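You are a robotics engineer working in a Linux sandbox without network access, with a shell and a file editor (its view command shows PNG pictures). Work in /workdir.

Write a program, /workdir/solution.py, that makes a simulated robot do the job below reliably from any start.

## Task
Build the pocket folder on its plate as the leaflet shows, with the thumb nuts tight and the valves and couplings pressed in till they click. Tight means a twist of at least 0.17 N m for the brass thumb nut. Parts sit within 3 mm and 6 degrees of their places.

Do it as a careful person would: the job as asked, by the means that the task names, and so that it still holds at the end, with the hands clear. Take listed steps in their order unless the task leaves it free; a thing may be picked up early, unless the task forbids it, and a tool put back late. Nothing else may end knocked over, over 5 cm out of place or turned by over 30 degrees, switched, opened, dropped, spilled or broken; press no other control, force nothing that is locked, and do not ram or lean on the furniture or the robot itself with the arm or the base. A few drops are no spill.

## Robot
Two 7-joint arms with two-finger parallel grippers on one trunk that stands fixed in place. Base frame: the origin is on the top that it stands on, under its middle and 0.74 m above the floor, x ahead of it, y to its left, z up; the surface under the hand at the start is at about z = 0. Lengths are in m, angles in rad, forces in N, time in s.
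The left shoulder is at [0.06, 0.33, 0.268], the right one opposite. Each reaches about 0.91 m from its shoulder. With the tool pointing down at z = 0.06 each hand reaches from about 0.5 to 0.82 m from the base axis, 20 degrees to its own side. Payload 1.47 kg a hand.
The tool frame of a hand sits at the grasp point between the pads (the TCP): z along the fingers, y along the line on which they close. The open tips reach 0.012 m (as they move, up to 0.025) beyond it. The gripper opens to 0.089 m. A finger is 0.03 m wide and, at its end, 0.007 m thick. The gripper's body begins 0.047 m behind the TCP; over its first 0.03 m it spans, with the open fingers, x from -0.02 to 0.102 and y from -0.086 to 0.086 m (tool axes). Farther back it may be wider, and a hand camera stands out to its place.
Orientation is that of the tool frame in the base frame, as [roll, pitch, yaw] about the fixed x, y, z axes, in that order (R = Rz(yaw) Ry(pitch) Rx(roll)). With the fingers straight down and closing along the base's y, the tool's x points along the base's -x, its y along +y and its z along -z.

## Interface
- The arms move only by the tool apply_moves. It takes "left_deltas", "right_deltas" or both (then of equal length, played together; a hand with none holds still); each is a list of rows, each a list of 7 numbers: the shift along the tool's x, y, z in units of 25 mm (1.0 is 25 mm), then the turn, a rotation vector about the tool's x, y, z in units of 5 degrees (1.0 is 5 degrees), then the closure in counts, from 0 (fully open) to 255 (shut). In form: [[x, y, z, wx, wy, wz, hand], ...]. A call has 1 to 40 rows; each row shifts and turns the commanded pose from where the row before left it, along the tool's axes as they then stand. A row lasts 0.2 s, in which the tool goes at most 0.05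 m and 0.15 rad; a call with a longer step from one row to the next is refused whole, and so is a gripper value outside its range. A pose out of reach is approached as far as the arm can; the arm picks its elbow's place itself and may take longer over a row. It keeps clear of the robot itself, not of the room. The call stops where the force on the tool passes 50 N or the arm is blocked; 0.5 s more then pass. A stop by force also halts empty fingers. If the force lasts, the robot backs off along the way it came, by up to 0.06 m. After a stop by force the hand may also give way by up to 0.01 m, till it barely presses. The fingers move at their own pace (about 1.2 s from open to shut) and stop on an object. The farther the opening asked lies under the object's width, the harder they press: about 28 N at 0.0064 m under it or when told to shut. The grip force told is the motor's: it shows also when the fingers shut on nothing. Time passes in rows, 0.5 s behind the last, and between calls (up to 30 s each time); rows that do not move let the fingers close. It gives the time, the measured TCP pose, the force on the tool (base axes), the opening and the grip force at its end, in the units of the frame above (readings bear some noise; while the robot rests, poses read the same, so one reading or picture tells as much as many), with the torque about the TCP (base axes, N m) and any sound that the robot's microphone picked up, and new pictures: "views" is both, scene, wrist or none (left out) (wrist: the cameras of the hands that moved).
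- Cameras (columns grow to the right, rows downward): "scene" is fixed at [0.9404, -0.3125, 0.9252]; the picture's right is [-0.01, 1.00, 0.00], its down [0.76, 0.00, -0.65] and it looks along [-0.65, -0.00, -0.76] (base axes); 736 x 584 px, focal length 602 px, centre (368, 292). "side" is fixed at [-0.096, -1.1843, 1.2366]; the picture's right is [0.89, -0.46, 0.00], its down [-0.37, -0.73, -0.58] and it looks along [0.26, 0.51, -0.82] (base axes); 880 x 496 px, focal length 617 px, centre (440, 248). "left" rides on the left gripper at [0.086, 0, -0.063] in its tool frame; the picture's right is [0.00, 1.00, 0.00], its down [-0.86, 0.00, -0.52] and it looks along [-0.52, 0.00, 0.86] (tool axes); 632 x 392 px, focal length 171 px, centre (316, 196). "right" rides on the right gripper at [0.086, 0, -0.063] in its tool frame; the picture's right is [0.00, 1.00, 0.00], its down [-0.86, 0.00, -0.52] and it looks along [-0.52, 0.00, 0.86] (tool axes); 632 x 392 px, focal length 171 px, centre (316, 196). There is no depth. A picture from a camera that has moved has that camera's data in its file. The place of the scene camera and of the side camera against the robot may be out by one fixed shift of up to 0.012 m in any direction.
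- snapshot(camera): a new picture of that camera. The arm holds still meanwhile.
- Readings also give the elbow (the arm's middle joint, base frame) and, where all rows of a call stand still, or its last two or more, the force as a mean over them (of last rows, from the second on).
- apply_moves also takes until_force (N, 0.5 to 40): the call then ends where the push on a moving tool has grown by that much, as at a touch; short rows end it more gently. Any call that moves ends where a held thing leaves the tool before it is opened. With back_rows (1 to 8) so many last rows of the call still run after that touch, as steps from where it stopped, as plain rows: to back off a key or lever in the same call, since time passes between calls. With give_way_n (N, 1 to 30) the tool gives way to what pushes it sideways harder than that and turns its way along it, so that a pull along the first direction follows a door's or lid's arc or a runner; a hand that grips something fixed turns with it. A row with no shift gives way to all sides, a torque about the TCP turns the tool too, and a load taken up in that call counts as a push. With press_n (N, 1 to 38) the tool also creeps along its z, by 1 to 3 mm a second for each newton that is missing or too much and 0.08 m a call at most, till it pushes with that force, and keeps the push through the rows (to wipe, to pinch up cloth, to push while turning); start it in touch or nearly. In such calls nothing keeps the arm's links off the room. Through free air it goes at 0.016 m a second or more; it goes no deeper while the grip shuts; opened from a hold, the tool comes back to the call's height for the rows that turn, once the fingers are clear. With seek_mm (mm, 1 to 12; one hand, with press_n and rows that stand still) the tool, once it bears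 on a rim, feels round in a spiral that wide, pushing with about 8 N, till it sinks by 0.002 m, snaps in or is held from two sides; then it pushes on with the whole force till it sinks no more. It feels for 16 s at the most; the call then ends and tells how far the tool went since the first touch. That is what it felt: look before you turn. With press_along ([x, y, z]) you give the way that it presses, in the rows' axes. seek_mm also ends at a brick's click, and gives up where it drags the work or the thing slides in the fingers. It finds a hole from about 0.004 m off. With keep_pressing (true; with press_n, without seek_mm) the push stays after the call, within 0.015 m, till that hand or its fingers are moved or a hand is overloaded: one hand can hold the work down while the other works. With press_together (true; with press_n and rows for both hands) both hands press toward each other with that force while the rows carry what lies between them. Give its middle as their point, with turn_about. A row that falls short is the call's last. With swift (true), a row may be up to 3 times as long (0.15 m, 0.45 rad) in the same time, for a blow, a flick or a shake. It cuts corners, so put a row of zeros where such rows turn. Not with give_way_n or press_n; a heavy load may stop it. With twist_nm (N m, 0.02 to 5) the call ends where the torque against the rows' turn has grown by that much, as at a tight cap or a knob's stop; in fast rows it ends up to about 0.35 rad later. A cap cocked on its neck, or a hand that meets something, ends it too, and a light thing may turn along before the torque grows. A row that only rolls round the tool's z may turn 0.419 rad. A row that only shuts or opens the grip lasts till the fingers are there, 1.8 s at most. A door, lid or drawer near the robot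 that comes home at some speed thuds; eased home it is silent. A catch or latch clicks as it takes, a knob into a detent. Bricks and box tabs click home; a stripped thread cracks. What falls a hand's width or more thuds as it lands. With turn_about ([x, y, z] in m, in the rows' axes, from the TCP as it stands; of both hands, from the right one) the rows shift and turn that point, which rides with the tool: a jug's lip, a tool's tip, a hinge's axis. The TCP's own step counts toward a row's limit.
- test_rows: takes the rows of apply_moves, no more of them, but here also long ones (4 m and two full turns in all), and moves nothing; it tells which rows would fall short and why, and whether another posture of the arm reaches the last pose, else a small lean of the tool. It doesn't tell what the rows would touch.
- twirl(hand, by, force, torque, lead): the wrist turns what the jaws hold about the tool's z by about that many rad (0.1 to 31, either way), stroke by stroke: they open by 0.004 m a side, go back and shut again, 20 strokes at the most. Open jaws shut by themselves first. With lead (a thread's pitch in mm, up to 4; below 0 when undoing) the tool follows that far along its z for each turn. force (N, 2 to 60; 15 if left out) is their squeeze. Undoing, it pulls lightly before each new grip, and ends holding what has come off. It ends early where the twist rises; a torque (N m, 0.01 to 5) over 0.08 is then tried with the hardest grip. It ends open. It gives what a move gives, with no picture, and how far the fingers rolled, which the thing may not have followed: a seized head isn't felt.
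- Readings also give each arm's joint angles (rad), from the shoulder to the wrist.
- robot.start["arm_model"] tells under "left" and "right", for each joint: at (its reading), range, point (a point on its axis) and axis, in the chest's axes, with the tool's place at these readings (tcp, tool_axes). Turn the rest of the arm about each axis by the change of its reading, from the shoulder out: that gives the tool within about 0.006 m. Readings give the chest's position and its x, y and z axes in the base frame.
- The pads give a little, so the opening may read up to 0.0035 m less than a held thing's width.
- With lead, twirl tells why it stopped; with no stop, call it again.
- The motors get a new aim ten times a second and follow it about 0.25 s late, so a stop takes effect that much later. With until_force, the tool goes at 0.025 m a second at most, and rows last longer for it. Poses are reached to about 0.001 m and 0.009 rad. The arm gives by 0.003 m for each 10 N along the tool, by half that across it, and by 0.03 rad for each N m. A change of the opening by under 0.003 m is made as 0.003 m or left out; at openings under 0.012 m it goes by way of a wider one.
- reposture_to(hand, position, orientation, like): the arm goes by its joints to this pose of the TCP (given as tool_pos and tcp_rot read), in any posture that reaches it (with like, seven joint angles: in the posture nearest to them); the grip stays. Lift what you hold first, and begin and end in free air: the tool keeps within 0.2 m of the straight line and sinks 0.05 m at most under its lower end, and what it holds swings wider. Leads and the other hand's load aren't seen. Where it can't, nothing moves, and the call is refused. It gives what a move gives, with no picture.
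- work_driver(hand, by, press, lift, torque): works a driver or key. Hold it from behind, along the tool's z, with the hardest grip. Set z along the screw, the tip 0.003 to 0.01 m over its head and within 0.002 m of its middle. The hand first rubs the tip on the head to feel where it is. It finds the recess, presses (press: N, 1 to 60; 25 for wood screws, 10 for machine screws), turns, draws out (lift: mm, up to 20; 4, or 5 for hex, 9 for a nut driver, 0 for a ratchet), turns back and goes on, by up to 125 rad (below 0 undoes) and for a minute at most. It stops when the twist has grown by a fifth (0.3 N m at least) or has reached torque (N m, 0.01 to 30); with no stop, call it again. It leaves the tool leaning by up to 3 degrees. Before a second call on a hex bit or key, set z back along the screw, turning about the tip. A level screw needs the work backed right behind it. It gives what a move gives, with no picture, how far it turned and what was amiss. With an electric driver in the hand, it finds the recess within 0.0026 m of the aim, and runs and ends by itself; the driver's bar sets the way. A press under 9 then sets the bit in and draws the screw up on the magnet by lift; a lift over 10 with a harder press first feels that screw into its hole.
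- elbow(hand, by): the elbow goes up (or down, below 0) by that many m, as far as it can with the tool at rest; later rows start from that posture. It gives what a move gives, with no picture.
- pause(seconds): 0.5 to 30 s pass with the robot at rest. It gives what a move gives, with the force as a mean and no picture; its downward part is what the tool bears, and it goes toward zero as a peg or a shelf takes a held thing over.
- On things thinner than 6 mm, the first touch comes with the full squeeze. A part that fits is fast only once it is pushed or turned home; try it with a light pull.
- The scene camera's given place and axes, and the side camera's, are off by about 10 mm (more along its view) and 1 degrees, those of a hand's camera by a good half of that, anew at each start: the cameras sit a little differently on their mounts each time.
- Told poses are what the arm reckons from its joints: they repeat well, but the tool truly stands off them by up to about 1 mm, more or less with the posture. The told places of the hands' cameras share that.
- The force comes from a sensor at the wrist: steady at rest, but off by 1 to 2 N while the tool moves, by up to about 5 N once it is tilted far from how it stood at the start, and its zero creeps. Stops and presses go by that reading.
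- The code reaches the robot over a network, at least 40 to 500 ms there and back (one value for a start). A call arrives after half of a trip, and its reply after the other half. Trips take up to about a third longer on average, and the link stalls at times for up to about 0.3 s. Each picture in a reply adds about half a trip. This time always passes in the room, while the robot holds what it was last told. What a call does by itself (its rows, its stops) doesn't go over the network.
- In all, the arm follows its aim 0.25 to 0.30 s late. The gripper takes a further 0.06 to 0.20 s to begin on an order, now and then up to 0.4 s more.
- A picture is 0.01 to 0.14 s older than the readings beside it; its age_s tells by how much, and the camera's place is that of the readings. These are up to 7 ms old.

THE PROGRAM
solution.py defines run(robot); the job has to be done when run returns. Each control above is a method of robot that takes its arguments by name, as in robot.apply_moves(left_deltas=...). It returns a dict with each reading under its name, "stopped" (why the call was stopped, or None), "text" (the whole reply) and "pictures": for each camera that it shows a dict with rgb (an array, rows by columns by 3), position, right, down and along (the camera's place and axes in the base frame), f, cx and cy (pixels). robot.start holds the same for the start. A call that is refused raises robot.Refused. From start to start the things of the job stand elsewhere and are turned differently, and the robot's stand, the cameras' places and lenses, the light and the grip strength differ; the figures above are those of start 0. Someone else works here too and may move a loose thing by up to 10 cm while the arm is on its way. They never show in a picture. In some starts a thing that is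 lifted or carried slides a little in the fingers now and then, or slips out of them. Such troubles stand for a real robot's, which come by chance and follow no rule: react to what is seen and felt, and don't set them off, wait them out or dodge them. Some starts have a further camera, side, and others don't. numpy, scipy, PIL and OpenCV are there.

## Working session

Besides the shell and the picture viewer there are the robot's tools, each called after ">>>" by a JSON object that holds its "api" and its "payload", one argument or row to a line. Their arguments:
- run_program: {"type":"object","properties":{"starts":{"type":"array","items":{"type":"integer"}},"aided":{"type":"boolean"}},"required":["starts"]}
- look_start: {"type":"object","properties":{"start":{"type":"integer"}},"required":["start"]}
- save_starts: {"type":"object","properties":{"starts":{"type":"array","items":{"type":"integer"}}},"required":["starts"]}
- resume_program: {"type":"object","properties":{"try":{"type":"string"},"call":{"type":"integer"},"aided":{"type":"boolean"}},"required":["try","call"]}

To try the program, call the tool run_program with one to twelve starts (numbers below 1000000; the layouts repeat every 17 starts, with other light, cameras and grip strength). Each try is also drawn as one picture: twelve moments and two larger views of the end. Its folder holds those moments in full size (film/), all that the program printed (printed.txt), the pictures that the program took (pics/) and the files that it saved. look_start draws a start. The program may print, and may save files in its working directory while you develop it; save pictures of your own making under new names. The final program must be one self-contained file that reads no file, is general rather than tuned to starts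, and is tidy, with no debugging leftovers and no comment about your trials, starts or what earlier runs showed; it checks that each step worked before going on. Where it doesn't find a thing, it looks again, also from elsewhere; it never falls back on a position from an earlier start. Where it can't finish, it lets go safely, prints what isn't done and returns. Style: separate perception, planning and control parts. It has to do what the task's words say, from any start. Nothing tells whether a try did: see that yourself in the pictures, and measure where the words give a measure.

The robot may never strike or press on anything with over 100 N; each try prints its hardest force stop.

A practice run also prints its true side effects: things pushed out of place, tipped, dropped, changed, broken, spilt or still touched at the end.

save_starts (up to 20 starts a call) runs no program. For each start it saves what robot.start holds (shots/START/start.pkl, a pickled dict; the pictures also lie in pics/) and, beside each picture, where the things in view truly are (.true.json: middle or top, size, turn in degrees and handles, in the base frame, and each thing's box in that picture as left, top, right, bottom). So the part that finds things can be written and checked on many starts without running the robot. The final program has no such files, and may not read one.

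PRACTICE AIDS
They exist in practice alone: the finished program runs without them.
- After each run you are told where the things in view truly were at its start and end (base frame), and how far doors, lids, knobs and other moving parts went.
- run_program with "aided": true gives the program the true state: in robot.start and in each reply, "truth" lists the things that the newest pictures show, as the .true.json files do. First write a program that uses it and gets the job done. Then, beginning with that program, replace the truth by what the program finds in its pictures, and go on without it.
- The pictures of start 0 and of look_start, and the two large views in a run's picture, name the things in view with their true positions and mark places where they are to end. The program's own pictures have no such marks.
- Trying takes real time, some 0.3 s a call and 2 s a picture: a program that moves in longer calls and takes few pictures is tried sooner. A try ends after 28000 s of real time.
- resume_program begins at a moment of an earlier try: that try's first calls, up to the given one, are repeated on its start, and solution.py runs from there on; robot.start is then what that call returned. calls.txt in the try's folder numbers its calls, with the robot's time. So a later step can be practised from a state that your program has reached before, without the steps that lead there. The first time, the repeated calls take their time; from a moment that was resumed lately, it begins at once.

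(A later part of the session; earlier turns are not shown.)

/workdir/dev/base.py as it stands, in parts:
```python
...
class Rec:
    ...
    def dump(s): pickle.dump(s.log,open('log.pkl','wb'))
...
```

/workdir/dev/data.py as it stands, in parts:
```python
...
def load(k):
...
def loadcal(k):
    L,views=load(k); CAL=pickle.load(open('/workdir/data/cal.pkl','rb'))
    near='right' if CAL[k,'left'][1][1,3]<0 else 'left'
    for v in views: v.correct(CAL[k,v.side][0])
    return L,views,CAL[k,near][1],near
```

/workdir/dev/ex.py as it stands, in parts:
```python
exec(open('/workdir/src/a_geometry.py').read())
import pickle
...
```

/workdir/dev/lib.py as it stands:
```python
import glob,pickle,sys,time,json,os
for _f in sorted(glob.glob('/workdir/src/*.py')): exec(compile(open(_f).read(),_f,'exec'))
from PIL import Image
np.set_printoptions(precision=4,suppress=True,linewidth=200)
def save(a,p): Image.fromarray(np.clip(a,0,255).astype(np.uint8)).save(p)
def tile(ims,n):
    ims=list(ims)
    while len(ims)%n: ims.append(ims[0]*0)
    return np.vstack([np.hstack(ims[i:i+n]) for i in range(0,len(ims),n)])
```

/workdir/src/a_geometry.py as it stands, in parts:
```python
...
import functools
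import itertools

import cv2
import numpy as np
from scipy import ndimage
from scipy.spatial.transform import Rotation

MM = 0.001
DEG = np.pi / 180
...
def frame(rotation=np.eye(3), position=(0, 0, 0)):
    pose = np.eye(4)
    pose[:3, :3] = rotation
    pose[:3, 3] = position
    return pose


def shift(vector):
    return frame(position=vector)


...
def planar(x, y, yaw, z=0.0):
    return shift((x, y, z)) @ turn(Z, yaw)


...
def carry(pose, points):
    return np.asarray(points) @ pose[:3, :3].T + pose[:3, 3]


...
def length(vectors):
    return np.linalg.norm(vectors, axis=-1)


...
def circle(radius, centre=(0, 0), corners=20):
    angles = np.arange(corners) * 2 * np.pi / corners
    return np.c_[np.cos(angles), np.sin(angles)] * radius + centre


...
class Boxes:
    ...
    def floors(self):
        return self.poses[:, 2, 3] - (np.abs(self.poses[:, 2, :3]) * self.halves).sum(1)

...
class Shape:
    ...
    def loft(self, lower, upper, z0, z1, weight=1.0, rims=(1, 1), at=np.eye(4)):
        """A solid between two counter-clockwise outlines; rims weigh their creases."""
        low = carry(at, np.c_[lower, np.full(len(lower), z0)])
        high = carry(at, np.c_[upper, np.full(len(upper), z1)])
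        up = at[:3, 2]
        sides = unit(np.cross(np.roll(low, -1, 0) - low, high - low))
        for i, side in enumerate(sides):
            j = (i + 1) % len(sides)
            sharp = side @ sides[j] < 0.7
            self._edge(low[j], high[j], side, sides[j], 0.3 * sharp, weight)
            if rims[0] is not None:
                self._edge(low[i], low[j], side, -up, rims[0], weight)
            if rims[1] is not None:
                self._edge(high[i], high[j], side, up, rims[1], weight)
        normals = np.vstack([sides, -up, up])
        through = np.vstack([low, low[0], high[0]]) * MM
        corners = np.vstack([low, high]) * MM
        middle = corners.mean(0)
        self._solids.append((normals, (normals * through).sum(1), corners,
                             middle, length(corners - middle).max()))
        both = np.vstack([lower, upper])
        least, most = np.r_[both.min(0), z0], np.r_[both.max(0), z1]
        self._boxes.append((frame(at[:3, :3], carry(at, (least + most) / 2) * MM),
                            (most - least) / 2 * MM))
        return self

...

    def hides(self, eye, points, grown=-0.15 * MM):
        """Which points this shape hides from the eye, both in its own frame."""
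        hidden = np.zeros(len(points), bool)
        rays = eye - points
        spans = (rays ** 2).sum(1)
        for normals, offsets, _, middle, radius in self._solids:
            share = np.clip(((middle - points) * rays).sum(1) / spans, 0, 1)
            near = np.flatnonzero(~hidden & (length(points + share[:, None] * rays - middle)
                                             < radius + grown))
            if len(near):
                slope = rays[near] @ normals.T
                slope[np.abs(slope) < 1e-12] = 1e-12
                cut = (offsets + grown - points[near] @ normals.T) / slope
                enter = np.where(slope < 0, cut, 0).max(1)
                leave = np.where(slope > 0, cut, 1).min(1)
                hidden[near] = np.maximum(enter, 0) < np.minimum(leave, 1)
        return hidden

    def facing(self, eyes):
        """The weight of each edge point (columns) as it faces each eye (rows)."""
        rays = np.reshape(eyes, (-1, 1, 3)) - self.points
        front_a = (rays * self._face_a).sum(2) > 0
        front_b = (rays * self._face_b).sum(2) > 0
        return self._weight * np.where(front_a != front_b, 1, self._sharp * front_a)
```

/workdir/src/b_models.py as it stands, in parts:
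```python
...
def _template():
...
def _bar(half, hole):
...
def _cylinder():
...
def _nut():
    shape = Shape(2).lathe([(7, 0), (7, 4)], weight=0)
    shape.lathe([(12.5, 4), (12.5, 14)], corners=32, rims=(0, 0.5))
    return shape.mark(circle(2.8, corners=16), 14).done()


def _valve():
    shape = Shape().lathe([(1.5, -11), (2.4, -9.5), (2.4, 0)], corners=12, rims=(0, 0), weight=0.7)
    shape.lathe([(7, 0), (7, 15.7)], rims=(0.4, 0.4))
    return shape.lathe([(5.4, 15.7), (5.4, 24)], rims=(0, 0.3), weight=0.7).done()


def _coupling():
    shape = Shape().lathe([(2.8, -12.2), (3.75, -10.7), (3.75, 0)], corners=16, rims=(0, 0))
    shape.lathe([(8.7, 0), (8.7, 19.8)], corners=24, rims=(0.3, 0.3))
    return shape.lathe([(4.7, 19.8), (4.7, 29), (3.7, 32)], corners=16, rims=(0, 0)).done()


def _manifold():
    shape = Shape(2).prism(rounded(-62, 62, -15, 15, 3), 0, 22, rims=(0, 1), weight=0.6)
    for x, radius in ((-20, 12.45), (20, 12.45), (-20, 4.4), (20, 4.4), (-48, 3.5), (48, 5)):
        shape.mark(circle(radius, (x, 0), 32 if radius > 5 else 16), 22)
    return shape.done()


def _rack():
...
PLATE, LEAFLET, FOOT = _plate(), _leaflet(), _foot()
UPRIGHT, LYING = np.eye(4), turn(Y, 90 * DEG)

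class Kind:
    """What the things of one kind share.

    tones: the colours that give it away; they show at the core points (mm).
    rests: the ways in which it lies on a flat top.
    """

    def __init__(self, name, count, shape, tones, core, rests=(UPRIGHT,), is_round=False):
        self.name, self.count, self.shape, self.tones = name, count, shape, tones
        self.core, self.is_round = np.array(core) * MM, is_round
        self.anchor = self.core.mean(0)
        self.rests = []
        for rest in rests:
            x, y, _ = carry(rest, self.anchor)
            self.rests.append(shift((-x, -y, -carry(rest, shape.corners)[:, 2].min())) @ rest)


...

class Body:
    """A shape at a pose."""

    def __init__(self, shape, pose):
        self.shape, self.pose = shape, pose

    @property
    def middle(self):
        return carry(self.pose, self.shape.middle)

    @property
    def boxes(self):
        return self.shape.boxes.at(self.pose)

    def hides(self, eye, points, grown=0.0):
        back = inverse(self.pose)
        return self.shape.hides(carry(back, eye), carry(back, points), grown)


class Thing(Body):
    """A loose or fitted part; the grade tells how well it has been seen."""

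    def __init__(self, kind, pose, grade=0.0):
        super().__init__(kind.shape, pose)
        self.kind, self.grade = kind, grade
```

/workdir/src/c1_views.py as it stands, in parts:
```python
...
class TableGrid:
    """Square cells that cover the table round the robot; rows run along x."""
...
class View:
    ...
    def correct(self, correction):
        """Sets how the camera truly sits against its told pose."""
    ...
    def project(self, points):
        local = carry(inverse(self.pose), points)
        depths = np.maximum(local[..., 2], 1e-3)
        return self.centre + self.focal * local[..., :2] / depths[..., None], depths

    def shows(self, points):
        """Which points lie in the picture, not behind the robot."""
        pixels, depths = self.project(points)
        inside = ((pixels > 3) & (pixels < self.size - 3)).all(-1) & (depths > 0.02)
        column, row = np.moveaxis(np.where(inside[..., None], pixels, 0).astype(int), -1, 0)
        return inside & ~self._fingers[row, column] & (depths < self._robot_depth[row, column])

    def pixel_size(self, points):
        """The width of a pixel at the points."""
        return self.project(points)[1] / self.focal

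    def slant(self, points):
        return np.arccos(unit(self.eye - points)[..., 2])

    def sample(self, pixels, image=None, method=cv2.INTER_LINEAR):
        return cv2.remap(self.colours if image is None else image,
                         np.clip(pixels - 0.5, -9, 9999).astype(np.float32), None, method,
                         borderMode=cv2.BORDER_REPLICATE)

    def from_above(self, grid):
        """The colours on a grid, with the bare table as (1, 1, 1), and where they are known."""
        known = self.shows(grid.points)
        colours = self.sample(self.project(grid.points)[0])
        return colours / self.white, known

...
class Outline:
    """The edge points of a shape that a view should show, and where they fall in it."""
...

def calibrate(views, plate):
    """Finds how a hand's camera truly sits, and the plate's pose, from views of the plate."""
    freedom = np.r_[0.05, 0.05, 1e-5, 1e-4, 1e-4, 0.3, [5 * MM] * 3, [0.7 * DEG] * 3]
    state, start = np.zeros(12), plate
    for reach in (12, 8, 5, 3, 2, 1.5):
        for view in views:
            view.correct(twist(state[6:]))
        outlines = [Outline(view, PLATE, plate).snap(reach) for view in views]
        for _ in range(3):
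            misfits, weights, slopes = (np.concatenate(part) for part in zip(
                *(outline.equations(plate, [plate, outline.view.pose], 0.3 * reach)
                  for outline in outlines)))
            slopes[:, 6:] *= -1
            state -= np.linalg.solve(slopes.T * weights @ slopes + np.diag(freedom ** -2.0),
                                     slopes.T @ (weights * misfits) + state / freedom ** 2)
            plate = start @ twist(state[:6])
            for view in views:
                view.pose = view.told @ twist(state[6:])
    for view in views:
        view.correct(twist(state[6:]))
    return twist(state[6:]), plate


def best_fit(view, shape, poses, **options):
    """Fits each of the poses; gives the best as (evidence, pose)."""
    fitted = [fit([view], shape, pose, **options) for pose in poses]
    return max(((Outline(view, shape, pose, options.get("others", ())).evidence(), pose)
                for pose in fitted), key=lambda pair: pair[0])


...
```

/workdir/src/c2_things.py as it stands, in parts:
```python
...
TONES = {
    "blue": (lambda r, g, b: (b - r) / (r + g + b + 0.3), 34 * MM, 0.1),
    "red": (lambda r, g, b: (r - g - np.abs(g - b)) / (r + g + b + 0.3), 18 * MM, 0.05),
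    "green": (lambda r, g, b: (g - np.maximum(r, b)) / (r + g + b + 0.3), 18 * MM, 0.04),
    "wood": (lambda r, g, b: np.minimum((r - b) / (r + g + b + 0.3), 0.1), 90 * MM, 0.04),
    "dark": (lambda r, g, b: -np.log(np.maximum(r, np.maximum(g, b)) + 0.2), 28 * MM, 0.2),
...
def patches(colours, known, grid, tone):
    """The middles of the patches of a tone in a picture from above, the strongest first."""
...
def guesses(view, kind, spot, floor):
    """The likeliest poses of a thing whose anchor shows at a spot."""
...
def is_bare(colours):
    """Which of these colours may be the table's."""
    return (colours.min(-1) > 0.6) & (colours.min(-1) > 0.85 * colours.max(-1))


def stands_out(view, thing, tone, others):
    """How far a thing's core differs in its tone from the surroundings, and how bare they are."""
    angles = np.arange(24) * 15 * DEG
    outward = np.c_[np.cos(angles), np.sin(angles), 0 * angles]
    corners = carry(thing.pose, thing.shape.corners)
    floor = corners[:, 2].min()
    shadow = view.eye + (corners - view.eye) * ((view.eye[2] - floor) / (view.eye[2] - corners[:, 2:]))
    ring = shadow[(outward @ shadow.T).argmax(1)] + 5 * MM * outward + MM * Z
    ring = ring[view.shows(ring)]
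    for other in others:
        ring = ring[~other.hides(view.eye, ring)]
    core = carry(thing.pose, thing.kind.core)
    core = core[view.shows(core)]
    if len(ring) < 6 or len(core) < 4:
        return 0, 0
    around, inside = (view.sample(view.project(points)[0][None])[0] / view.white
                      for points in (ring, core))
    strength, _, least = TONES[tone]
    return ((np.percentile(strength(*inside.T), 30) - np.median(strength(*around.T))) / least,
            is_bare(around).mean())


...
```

```bash
cd /workdir; python - <<'E'
p='/workdir/src/a_geometry.py'; s=open(p).read()
a=s.index("    def hides(self, eye, points"); b=s.index("    def facing")
s=s[:a]+'''    def hides(self, eye, points, grown=-0.15 * MM):
        """Which points this shape hides from the eye, both in its own frame."""
        hidden = np.zeros(len(points), bool)
        rays = eye - points
        offsets = self.boxes.poses[:, None, :3, 3] - points
        shares = np.clip((offsets * rays).sum(2) / (rays ** 2).sum(1), 0, 1)
        close = length(offsets - shares[..., None] * rays) < length(self.boxes.halves)[:, None] + grown
        for i in np.flatnonzero(close.any(1)):
            normals, levels, _ = self._solids[i]
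            slope = rays[close[i]] @ normals.T
            slope[np.abs(slope) < 1e-12] = 1e-12
            cut = (levels + grown - points[close[i]] @ normals.T) / slope
            enter = np.where(slope < 0, cut, 0).max(1, initial=0)
            leave = np.where(slope > 0, cut, 1).min(1, initial=1)
            hidden[close[i]] |= enter < leave
        return hidden

'''+s[b:]
s=s.replace('''        corners = np.vstack([low, high]) * MM
        middle = corners.mean(0)
        self._solids.append((normals, (normals * through).sum(1), corners,
                             middle, length(corners - middle).max()))
''','''        self._solids.append((normals, (normals * through).sum(1), np.vstack([low, high]) * MM))
''')
s=s.replace("import itertools\n","import itertools\nfrom collections import namedtuple\n").replace("from scipy import ndimage\n","from scipy import ndimage\nfrom scipy.spatial import Delaunay\n")
open(p,'w').write(s)

p='/workdir/src/b_models.py'; s=open(p).read()
a=s.index("class Kind:"); b=s.index("class Body:")
s=s[:a]+'''# Where the pads can take hold, in mm: the point between them, the axis along which they close,
# the width there, how far the hold reaches to either side, and how deep below the point the
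# tips should go and may go.
Site = namedtuple("Site", "point axis width reach depth deepest cost", defaults=[0])


class Kind:
    """What the things of one kind share.

    tones: the colours that give it away; they show at the core points (mm).
    rests: the ways in which it lies on a flat top.
    entry: how far above its seat it first meets a pin or a hole (mm).
    chance: the evidence that clutter may give for it.
    """

    def __init__(self, name, count, shape, tones, core, sites=(), entry=0, rests=(UPRIGHT,),
                 is_round=False, chance=0.5):
        self.name, self.count, self.shape, self.tones = name, count, shape, tones
        self.core, self.sites, self.entry = np.array(core) * MM, sites, entry * MM
        self.is_round, self.chance = is_round, chance
        self.anchor = self.core.mean(0)
        self.rests = []
        for rest in rests:
            x, y, _ = carry(rest, self.anchor)
            self.rests.append(shift((-x, -y, -carry(rest, shape.corners)[:, 2].min())) @ rest)


def _row(start, end):
    return np.linspace(start, end, 6)


def _ring(radius, x, z):
    return np.c_[circle(radius, (x, 0), 6), np.full(6, z)]


def _all_round(height, *sizes):
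    return [Site((0, 0, height), (x, y, 0), *sizes) for x, y in circle(1, corners=12)[:6]]


def _bar_kind(name, half, hole):
    sites = [Site((0, 0, 10), Y, 22, 11, 5, 5.3), Site((0, 0, 10), X, 22, 11, 5, 5.3, 0.3)]
    return Kind(name, 2, _bar(half, hole), ["dark"], _row((6 - half, -7, 5), (half - 6, -7, 5)),
                sites, entry=9)


def _plug_kind(name, count, shape, tone, radius, body, stem):
    """A part that lies on its side and is pushed into its hole stem first."""
    least, most = shape.corners[:, 2].min() / MM, shape.corners[:, 2].max() / MM
    sites = [Site((0, 0, body / 2), Y, 2 * radius, body / 2, radius - 1.5, radius - 1.5),
             Site((0, 0, (least + most) / 2), Z, most - least, 2, 5, 5, 3)]
    core = _row((-0.57 * radius, 0, 0.25 * body), (-0.57 * radius, 0, 0.75 * body))
    return Kind(name, count, shape, [tone], core, sites, stem, [LYING], True, chance=0.3)


RACK = Kind("rack", 1, _rack(), ["wood"], _row((-60, 0, 16), (60, 0, 16)))
TEMPLATE = Kind("template", 1, _template(), ["dark"], _ring(5, 0, 19),
                _all_round(17, 22, 2, 8, 12), entry=9)
LONG_BAR, SHORT_BAR = _bar_kind("long bar", 48, 32), _bar_kind("short bar", 28, 20)
CYLINDER = Kind("cylinder", 4, _cylinder(), ["blue"], _row((-7, 0, 22), (37, 0, 22)),
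                [Site((17, 0, 20), Y, 30, 22, 9, 15)], entry=41)
NUT = Kind("thumb nut", 4, _nut(), ["brass", "light"], _ring(8, 0, 12),
           _all_round(9, 23.5, 2, 5.5, 7), entry=11, is_round=True)
VALVE = _plug_kind("valve", 4, _valve(), "light", 7, 15.7, 11)
MANIFOLD = Kind("manifold", 1, _manifold(), ["red"], _ring(8.5, -20, 22),
                [Site((0, 0, 13), Y, 30, 25, 7, 9)], entry=15)
RED_COUPLING, GREEN_COUPLING = (_plug_kind(f"{tone} coupling", 1, _coupling(), tone, 8.7, 19.8, 12.2)
                                for tone in ("red", "green"))
PLUGS = [VALVE, RED_COUPLING, GREEN_COUPLING]
KINDS = [RACK, TEMPLATE, LONG_BAR, SHORT_BAR, CYLINDER, NUT, MANIFOLD] + PLUGS


'''+s[b:]
a=s.index("class Thing(Body)")
s=s[:a]+'''class Thing(Body):
    """A part.  Its support sums up what the pictures have shown of it."""

    def __init__(self, kind, pose, support=0.0, pixel=np.inf):
        super().__init__(kind.shape, pose)
        self.kind, self.support, self.pixel = kind, support, pixel
'''
open(p,'w').write(s)

p='/workdir/src/c2_things.py'; s=open(p).read()
a=s.index("def stands_out")
s=s[:a]+'''def stands_out(view, thing, tone, others, on_table):
    """Whether a thing's core has the tone and what lies round it has not."""
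    outward = np.c_[circle(1, corners=16), np.zeros(16)]
    corners = carry(thing.pose, thing.shape.corners)
    drop = (view.eye[2] - corners[:, 2].min() - MM) / (view.eye[2] - corners[:, 2:])
    shadow = view.eye + (corners - view.eye) * drop
    ring = shadow[(outward @ shadow.T).argmax(1)] + 5 * MM * outward
    along = np.r_[0, np.cumsum(length(np.roll(ring, -1, 0) - ring))]
    ring = np.column_stack([np.interp(np.arange(32) / 32 * along[-1], along[:-1], column,
                                      period=along[-1]) for column in ring.T])
    ring = ring[view.shows(ring)]
    for other in others:
        ring = ring[~other.hides(view.eye, ring)]
    core = carry(thing.pose, thing.kind.core)
    core = core[view.shows(core)]
    if len(ring) < 8 or len(core) < 4:
        return False
    around, inside = (view.sample(view.project(points)[0][None])[0] / view.white
                      for points in (ring, core))
    strength, _, least = TONES[tone]
    own = np.percentile(strength(*inside.T), 30)
    return (own > max(np.median(strength(*around.T)), strength(0.8, 0.8, 0.8)) + 0.7 * least
            and own > np.percentile(strength(*around.T), 85)
            and (not on_table or is_bare(around).mean() > 0.5))


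def recognise(view, kind, poses, tones, others):
    """The thing that shows at one of the poses, or None."""
    if not poses:
        return None
    evidence, pose = best_fit(view, kind.shape, poses, others=others)
    outline = Outline(view, kind.shape, pose, others)
    thing = Thing(kind, pose, outline.weights.sum() * (evidence - kind.chance))
    thing.pixel, thing.evidence = view.pixel_size(thing.middle), evidence
    on_table = thing.boxes.floors().min() < 5 * MM
    if evidence > kind.chance and outline.share > 0.55 \\
            and any(stands_out(view, thing, tone, others, on_table) for tone in tones):
        return thing
    return None


def covers(eye, body, thing):
    """Whether a body takes the place of a thing's core, as seen from the eye."""
    return body.hides(eye, carry(thing.pose, thing.kind.core)).sum() >= 2


def detect(view, fixtures, low=TableGrid.LOW, high=TableGrid.HIGH):
    """The loose things that a view shows within a rectangle of the table."""
    grid = TableGrid(2 * MM, 10 * MM, low, high)
    colours, known = view.from_above(grid)
    table = cv2.blur((is_bare(colours) & known).astype(np.float32), (75, 75)) \\
        > 0.3 * cv2.blur(known.astype(np.float32), (75, 75))
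    found = []
    for tone in TONES:
        spots = patches(colours, known & table, grid, tone)
        spots = spots[(view.pixel_size(spots) < 3.2 * MM) & (view.slant(spots) < 58 * DEG)]
        others = fixtures + [thing for thing in found if thing.evidence > thing.kind.chance + 0.12]
        for body in others:
            spots = spots[~body.hides(view.eye, spots - 3 * MM * Z, 1.5 * MM)]
        for spot, kind in itertools.product(spots[:10], KINDS):
            if tone in kind.tones:
                thing = recognise(view, kind, guesses(view, kind, spot, 0.0), [tone], others)
                found += [thing] if thing else []
    kept = []
    for thing in sorted(found, key=lambda thing: -thing.support):
        if not any(covers(view.eye, body, thing) for body in kept + fixtures) \\
                and not any(covers(view.eye, thing, other) for other in kept):
            kept.append(thing)
    return kept


class Scene:
    """What is known of the table: the fixtures, the loose parts and the fitted ones."""

    SURE = 6

    def __init__(self, feet):
        self.feet = [Body(FOOT, planar(x, y, 0)) for x, y, _ in feet]
        self.plate = self.leaflet = None
        self.loose, self.fitted = [], []
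        self.grid = TableGrid(0.04, 0.007)
        self.unseen = np.ones(self.grid.points.shape[:2], bool)

    @property
    def fixtures(self):
        return self.feet + [body for body in (self.plate, self.leaflet) if body] + self.fitted

    def bodies(self, but=None):
        return [body for body in self.fixtures + self.loose if body is not but]

    def wanted(self, kind):
        return kind.count - sum(thing.kind is kind for thing in self.fitted)

    def at_hand(self, kind):
        """The loose things of a kind that are best borne out, no more than there can be."""
        things = [thing for thing in self.loose if thing.kind is kind]
        return sorted(things, key=lambda thing: -thing.support)[:self.wanted(kind)]

    def lacks(self, kind):
        return self.wanted(kind) - sum(thing.support > self.SURE for thing in self.at_hand(kind))

    def observe(self, view, around=None, reach=0.16):
        """Brings the loose things up to date with a view, or with its part round a point."""
        low, high = (TableGrid.LOW, TableGrid.HIGH) if around is None \\
            else (around[:2] - reach, around[:2] + reach)
        found = detect(view, self.fixtures, low, high)
        for old in list(self.loose):
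            if not ((old.middle[:2] > low).all() and (old.middle[:2] < high).all()):
                continue
            new = next((new for new in found if new.kind is old.kind
                        and length(new.middle - old.middle) < 15 * MM), None)
            if new:
                found.remove(new)
                self._merge(old, new)
            else:
                self._check(view, old)
        for new in found:
            rivals = [old for old in self.loose
                      if covers(view.eye, old, new) or covers(view.eye, new, old)]
            if all(new.support > old.support for old in rivals):
                self.loose = [old for old in self.loose if old not in rivals] + [new]
        if around is None:
            self._note_seen(view)

    @staticmethod
    def _merge(old, new):
        moved = length(new.middle - old.middle) > 3 * new.pixel + 2 * MM
        if new.pixel < 1.2 * old.pixel or (moved and new.support > 2 * Scene.SURE):
            old.pose, old.pixel = new.pose, new.pixel
        old.support += new.support

    def _check(self, view, old):
        """Looks whether a thing is still there, and forgets it if it plainly isn't."""
        others = self.bodies(but=old)
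        if Outline(view, old.shape, old.pose, others).share < 0.7 \\
                or view.pixel_size(old.middle) > max(1.6 * MM, old.pixel) \\
                or view.slant(old.middle) > 52 * DEG:
            return
        new = recognise(view, old.kind, [old.pose], old.kind.tones, others)
        if new:
            self._merge(old, new)
        else:
            self.loose.remove(old)

    def _note_seen(self, view):
        points = self.grid.points.reshape(-1, 3).astype(float)
        seen = view.shows(points) & (view.pixel_size(points) < 1.8 * MM) \\
            & (view.slant(points) < 52 * DEG)
        for body in self.feet + [self.leaflet]:
            seen &= ~body.hides(view.eye, points)
        self.unseen &= ~seen.reshape(self.unseen.shape)
'''
open(p,'w').write(s)
E
cat > dev/t3.py <<'E'
exec(open('/workdir/dev/data.py').read())
LF=pickle.load(open('data/leaf.pkl','rb')); TR=pickle.load(open('data/truth.pkl','rb'))
N={'pocket template':'template','long folding bar':'long bar','short folding bar':'short bar','air cylinder':'cylinder','air manifold':'manifold','brass thumb nut':'thumb nut','throttle valve':'valve'}
for k in map(int,sys.argv[1:]):
    L,views,P,near=loadcal(k); sc=Scene([(.06,.33,0),(.06,-.33,0)]); sc.plate=Body(PLATE,P); sc.leaflet=Body(LEAFLET,shift((0,0,0.002))@LF[k]); t=time.time()
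    far=[v for v in views if v.side!=near and Outline(v,PLATE,P).share>0.1]
    c,_=calibrate(far,P,True)
    for v in views:
        if v.side!=near: v.correct(c)
        sc.observe(v)
    errs=[]; miss=[]
    for tr in TR[k]:
        d=[length(th.middle[:2]-tr['centre'][:2]) for th in sc.at_hand([q for q in KINDS if q.name==N[tr['name']]][0])]
        if d and min(d)<0.02: errs.append(min(d)*1000)
        else: miss.append((tr['name'],tr['centre']))
    extra=[(th.kind.name,np.round(th.middle[:2],2).tolist(),round(th.support)) for th in sc.loose if th not in sc.at_hand(th.kind)]
    print(k,'t %.1f'%((time.time()-t)/len(views)),'err %.1f %.1f'%(np.median(errs),max(errs)),'lacks',[(q.name,sc.lacks(q)) for q in KINDS if sc.lacks(q)],'miss',miss,'extra',extra,'valves',[round(t.support) for t in sc.at_hand(VALVE)],flush=True)
    pickle.dump(dict(plate=P,leaflet=sc.leaflet.pose,things=[(t.kind.name,t.pose) for q in KINDS for t in sc.at_hand(q)],start={a:b for a,b in L['start'].items() if a!='pictures'}),open(f'data/world{k}.pkl','wb'))
E
python - <<'E'
p='/workdir/src/c1_views.py'; s=open(p).read()
s=s.replace('def calibrate(views, plate):','def calibrate(views, plate, plate_is_known=False):')
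s=s.replace("    freedom = np.r_[0.05, 0.05, 1e-5, 1e-4, 1e-4, 0.3, [5 * MM] * 3, [0.7 * DEG] * 3]\n","""    play = 0.5 * MM if plate_is_known else 0.05
    freedom = np.r_[play, play, 1e-5, 1e-4, 1e-4, 3 * play, [6 * MM] * 3, [0.6 * DEG] * 3]
""")
open(p,'w').write(s)
E
export OMP_NUM_THREADS=1; (python dev/t3.py 17 18 19 20 21 22 23 24 & python dev/t3.py 25 26 27 28 29 30 31 32 33; wait) | sort
```

```text
17 t 1.9 err 0.7 3.7 lacks [('long bar', np.int64(1))] miss [('long folding bar', [0.064, -0.148, 0.014])] extra [('short bar', [0.23, 0.42], 1)] valves [19, 16, 13, 11]
18 t 2.0 err 1.2 2.1 lacks [('valve', np.int64(1))] miss [('throttle valve', [0.328, -0.588, 0.007])] extra [] valves [24, 11, 10, 4]
19 t 2.2 err 0.5 1.2 lacks [('cylinder', np.int64(1)), ('valve', np.int64(1))] miss [('air cylinder', [-0.169, 0.029, 0.015])] extra [] valves [43, 28, 12, 3]
20 t 2.1 err 5.0 6.8 lacks [('long bar', np.int64(1)), ('short bar', np.int64(1)), ('thumb nut', np.int64(1)), ('valve', np.int64(3))] miss [('long folding bar', [0.029, 0.591, 0.014]), ('short folding bar', [0.225, 0.597, 0.014]), ('brass thumb nut', [0.183, -0.041, 0.007]), ('throttle valve', [0.439, -0.015, 0.007]), ('throttle valve', [0.297, -0.204, 0.007])] extra [] valves [52]
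21 t 2.1 err 0.8 2.7 lacks [] miss [] extra [('valve', [0.47, -0.95], 4)] valves [48, 22, 22, 15]
22 t 1.9 err 0.6 1.4 lacks [('rack', 1)] miss [('throttle valve', [0.411, -0.505, 0.007])] extra [('short bar', [0.22, 0.42], 7)] valves [13, 12, 11, 9]
23 t 2.2 err 0.9 3.9 lacks [('rack', 1), ('long bar', np.int64(1)), ('short bar', np.int64(1)), ('cylinder', np.int64(2)), ('thumb nut', np.int64(2)), ('valve', np.int64(3))] miss [('long folding bar', [0.096, 0.576, 0.014]), ('air cylinder', [0.308, 0.025, 0.015]), ('short folding bar', [0.206, 0.592, 0.014]), ('air cylinder', [0.041, -0.157, 0.015]), ('air cylinder', [0.29, -0.204, 0.015]), ('air cylinder', [0.544, -0.181, 0.015]), ('brass thumb nut', [0.24, -0.105, 0.007]), ('brass thumb nut', [0.124, 0.015, 0.007]), ('throttle valve', [0.57, -0.017, 0.007]), ('brass thumb nut', [0.346, -0.083, 0.007]), ('throttle valve', [0.511, 0.035, 0.007])] extra [] valves [19]
24 t 2.3 err 1.5 13.5 lacks [('rack', 1), ('cylinder', np.int64(1)), ('valve', np.int64(3)), ('red coupling', 1)] miss [('air cylinder', [0.29, -0.037, 0.015]), ('throttle valve', [0.314, 0.051, 0.007]), ('throttle valve', [0.045, 0.2, 0.007])] extra [] valves [34, 4]
25 t 2.2 err 5.2 12.4 lacks [('long bar', 2), ('thumb nut', np.int64(1)), ('valve', np.int64(3))] miss [('long folding bar', [0.267, 0.514, 0.014]), ('long folding bar', [0.223, 0.599, 0.014]), ('throttle valve', [0.099, -0.153, 0.007]), ('throttle valve', [0.504, 0.12, 0.007])] extra [('short bar', [0.25, 0.51], 10)] valves [59, 4]
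26 t 2.1 err 1.3 3.6 lacks [('rack', 1), ('valve', np.int64(1))] miss [('throttle valve', [0.365, -0.476, 0.007])] extra [('long bar', [0.15, 0.91], 2), ('valve', [0.37, -0.47], 1)] valves [38, 33, 16, 1]
27 t 2.4 err 1.1 2.7 lacks [('short bar', np.int64(1)), ('cylinder', np.int64(1))] miss [('short folding bar', [0.339, 0.599, 0.014]), ('air cylinder', [0.105, -0.202, 0.015])] extra [] valves [58, 55, 28, 22]
28 t 2.4 err 1.6 9.8 lacks [('cylinder', np.int64(2)), ('valve', np.int64(2))] miss [('air cylinder', [0.118, 0.217, 0.015]), ('air cylinder', [0.097, -0.158, 0.015]), ('throttle valve', [0.136, -0.068, 0.007]), ('throttle valve', [0.191, -0.189, 0.007]), ('throttle valve', [0.517, 0.163, 0.007])] extra [] valves [20, 10, 3]
29 t 2.1 err 1.3 3.4 lacks [('cylinder', np.int64(1))] miss [('air cylinder', [0.327, -0.171, 0.015])] extra [('valve', [0.57, -0.38], 1), ('short bar', [0.14, -0.42], 1)] valves [55, 39, 28, 22]
30 t 2.3 err 0.7 5.9 lacks [('rack', 1)] miss [] extra [] valves [38, 18, 13, 11]
31 t 2.1 err 2.9 6.9 lacks [('valve', np.int64(2))] miss [('throttle valve', [0.137, -0.082, 0.007]), ('throttle valve', [0.28, -0.044, 0.007])] extra [] valves [27, 7]
32 t 2.4 err 2.5 5.3 lacks [('short bar', 2), ('valve', np.int64(1))] miss [('short folding bar', [0.151, 0.529, 0.014]), ('short folding bar', [0.419, 0.624, 0.014])] extra [] valves [45, 45, 23]
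33 t 2.4 err 1.6 3.5 lacks [] miss [] extra [] valves [74, 58, 37, 25]
```

```bash
cd /workdir; ls src data | tr '\n' ' '; wc -l src/*.py; sed -n 1,60p src/c2_things.py
```

```text
data: 17.pkl 18.pkl 19.pkl 20.pkl 21.pkl 22.pkl 23.pkl 24.pkl 25.pkl 26.pkl 27.pkl 28.pkl 29.pkl 30.pkl 31.pkl 32.pkl 33.pkl all.pkl cal.pkl det17.pkl det18.pkl det19.pkl det20.pkl det21.pkl det22.pkl det23.pkl det24.pkl det25.pkl det26.pkl det27.pkl det28.pkl det29.pkl det30.pkl det31.pkl det32.pkl det33.pkl leaf.pkl truth.pkl world17.pkl world18.pkl world19.pkl world20.pkl world21.pkl world22.pkl world23.pkl world24.pkl world25.pkl world26.pkl world27.pkl world28.pkl world29.pkl world30.pkl world31.pkl world32.pkl world33.pkl  src: a_geometry.py b_models.py c1_views.py c2_things.py d1_robot.py d2_paths.py e_control.py   257 src/a_geometry.py
  264 src/b_models.py
  298 src/c1_views.py
  203 src/c2_things.py
  104 src/d1_robot.py
  157 src/d2_paths.py
   85 src/e_control.py
 1368 total


# For each tone: its strength in a colour, the size of its patches, and the least that counts.
TONES = {
    "blue": (lambda r, g, b: (b - r) / (r + g + b + 0.3), 34 * MM, 0.1),
    "red": (lambda r, g, b: (r - g - np.abs(g - b)) / (r + g + b + 0.3), 18 * MM, 0.05),
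    "green": (lambda r, g, b: (g - np.maximum(r, b)) / (r + g + b + 0.3), 18 * MM, 0.04),
    "wood": (lambda r, g, b: np.minimum((r - b) / (r + g + b + 0.3), 0.1), 90 * MM, 0.04),
    "dark": (lambda r, g, b: -np.log(np.maximum(r, np.maximum(g, b)) + 0.2), 28 * MM, 0.2),
    "brass": (lambda r, g, b: (np.minimum(r, g) - b) / (r + g + b + 0.3), 24 * MM, 0.04),
    "light": (lambda r, g, b: np.log((r + g + b) / 3 + 0.1), 13 * MM, 0.035),
}


def patches(colours, known, grid, tone):
    """The middles of the patches of a tone in a picture from above, the strongest first."""
    strength, size, least = TONES[tone]
    cells = size / grid.cell
    image = cv2.GaussianBlur(strength(*np.moveaxis(colours, 2, 0)).astype(np.float32), None, 0.7)
    image[~known] = strength(1.0, 1.0, 1.0)
    image = cv2.morphologyEx(image, cv2.MORPH_TOPHAT, np.ones((int(cells) * 2 + 1,) * 2))
    image = cv2.GaussianBlur(image, None, cells / 3.2)
    peaks = (image == ndimage.maximum_filter(image, int(cells / 2) * 2 + 1)) & (image > least) & known
    return grid.points[peaks][np.argsort(-image[peaks])].astype(float)


def guesses(view, kind, spot, floor):
    """The likeliest poses of a thing whose anchor shows at a spot."""
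    pixel = view.pixel_size(spot)
    level = int(np.clip(np.log2(kind.shape.radius / pixel / 12), 0, 2))
    step = pixel * 2 ** level
    reach = np.ceil(max(7 * MM, 0.65 * length(kind.core - kind.anchor).max()) / step)
    shifts = lattice(*[np.arange(-reach, reach + 1) * step] * 2)
    found = []
    for rest in kind.rests:
        height = floor + carry(rest, kind.anchor)[2]
        x, y, _ = spot + (view.eye - spot) * (height - spot[2]) / (view.eye[2] - spot[2])
        yaws = [0] if kind.is_round and abs(rest[2, 2]) > 0.9 else np.arange(0, 360, 7.5) * DEG
        poses = [planar(x, y, yaw, floor) @ rest for yaw in yaws]
        scores = search(view, kind.shape, poses, shifts, level)
        best = scores.max(1)
        tops = (best == ndimage.maximum_filter1d(best, 7, mode="wrap"))
        found += [(best[i], shift(shifts[scores[i].argmax()]) @ poses[i]) for i in np.flatnonzero(tops)]
    found.sort(key=lambda pair: -pair[0])
    return [pose for score, pose in found[:3] if score > max(0.27, 0.75 * found[0][0])]


def is_bare(colours):
    """Which of these colours may be the table's."""
    return (colours.min(-1) > 0.6) & (colours.min(-1) > 0.85 * colours.max(-1))


def stands_out(view, thing, tone, others, on_table):
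    """Whether a thing's core has the tone and what lies round it has not."""
    outward = np.c_[circle(1, corners=16), np.zeros(16)]
    corners = carry(thing.pose, thing.shape.corners)
    drop = (view.eye[2] - corners[:, 2].min() - MM) / (view.eye[2] - corners[:, 2:])
    shadow = view.eye + (corners - view.eye) * drop
    ring = shadow[(outward @ shadow.T).argmax(1)] + 5 * MM * outward
    along = np.r_[0, np.cumsum(length(np.roll(ring, -1, 0) - ring))]
```

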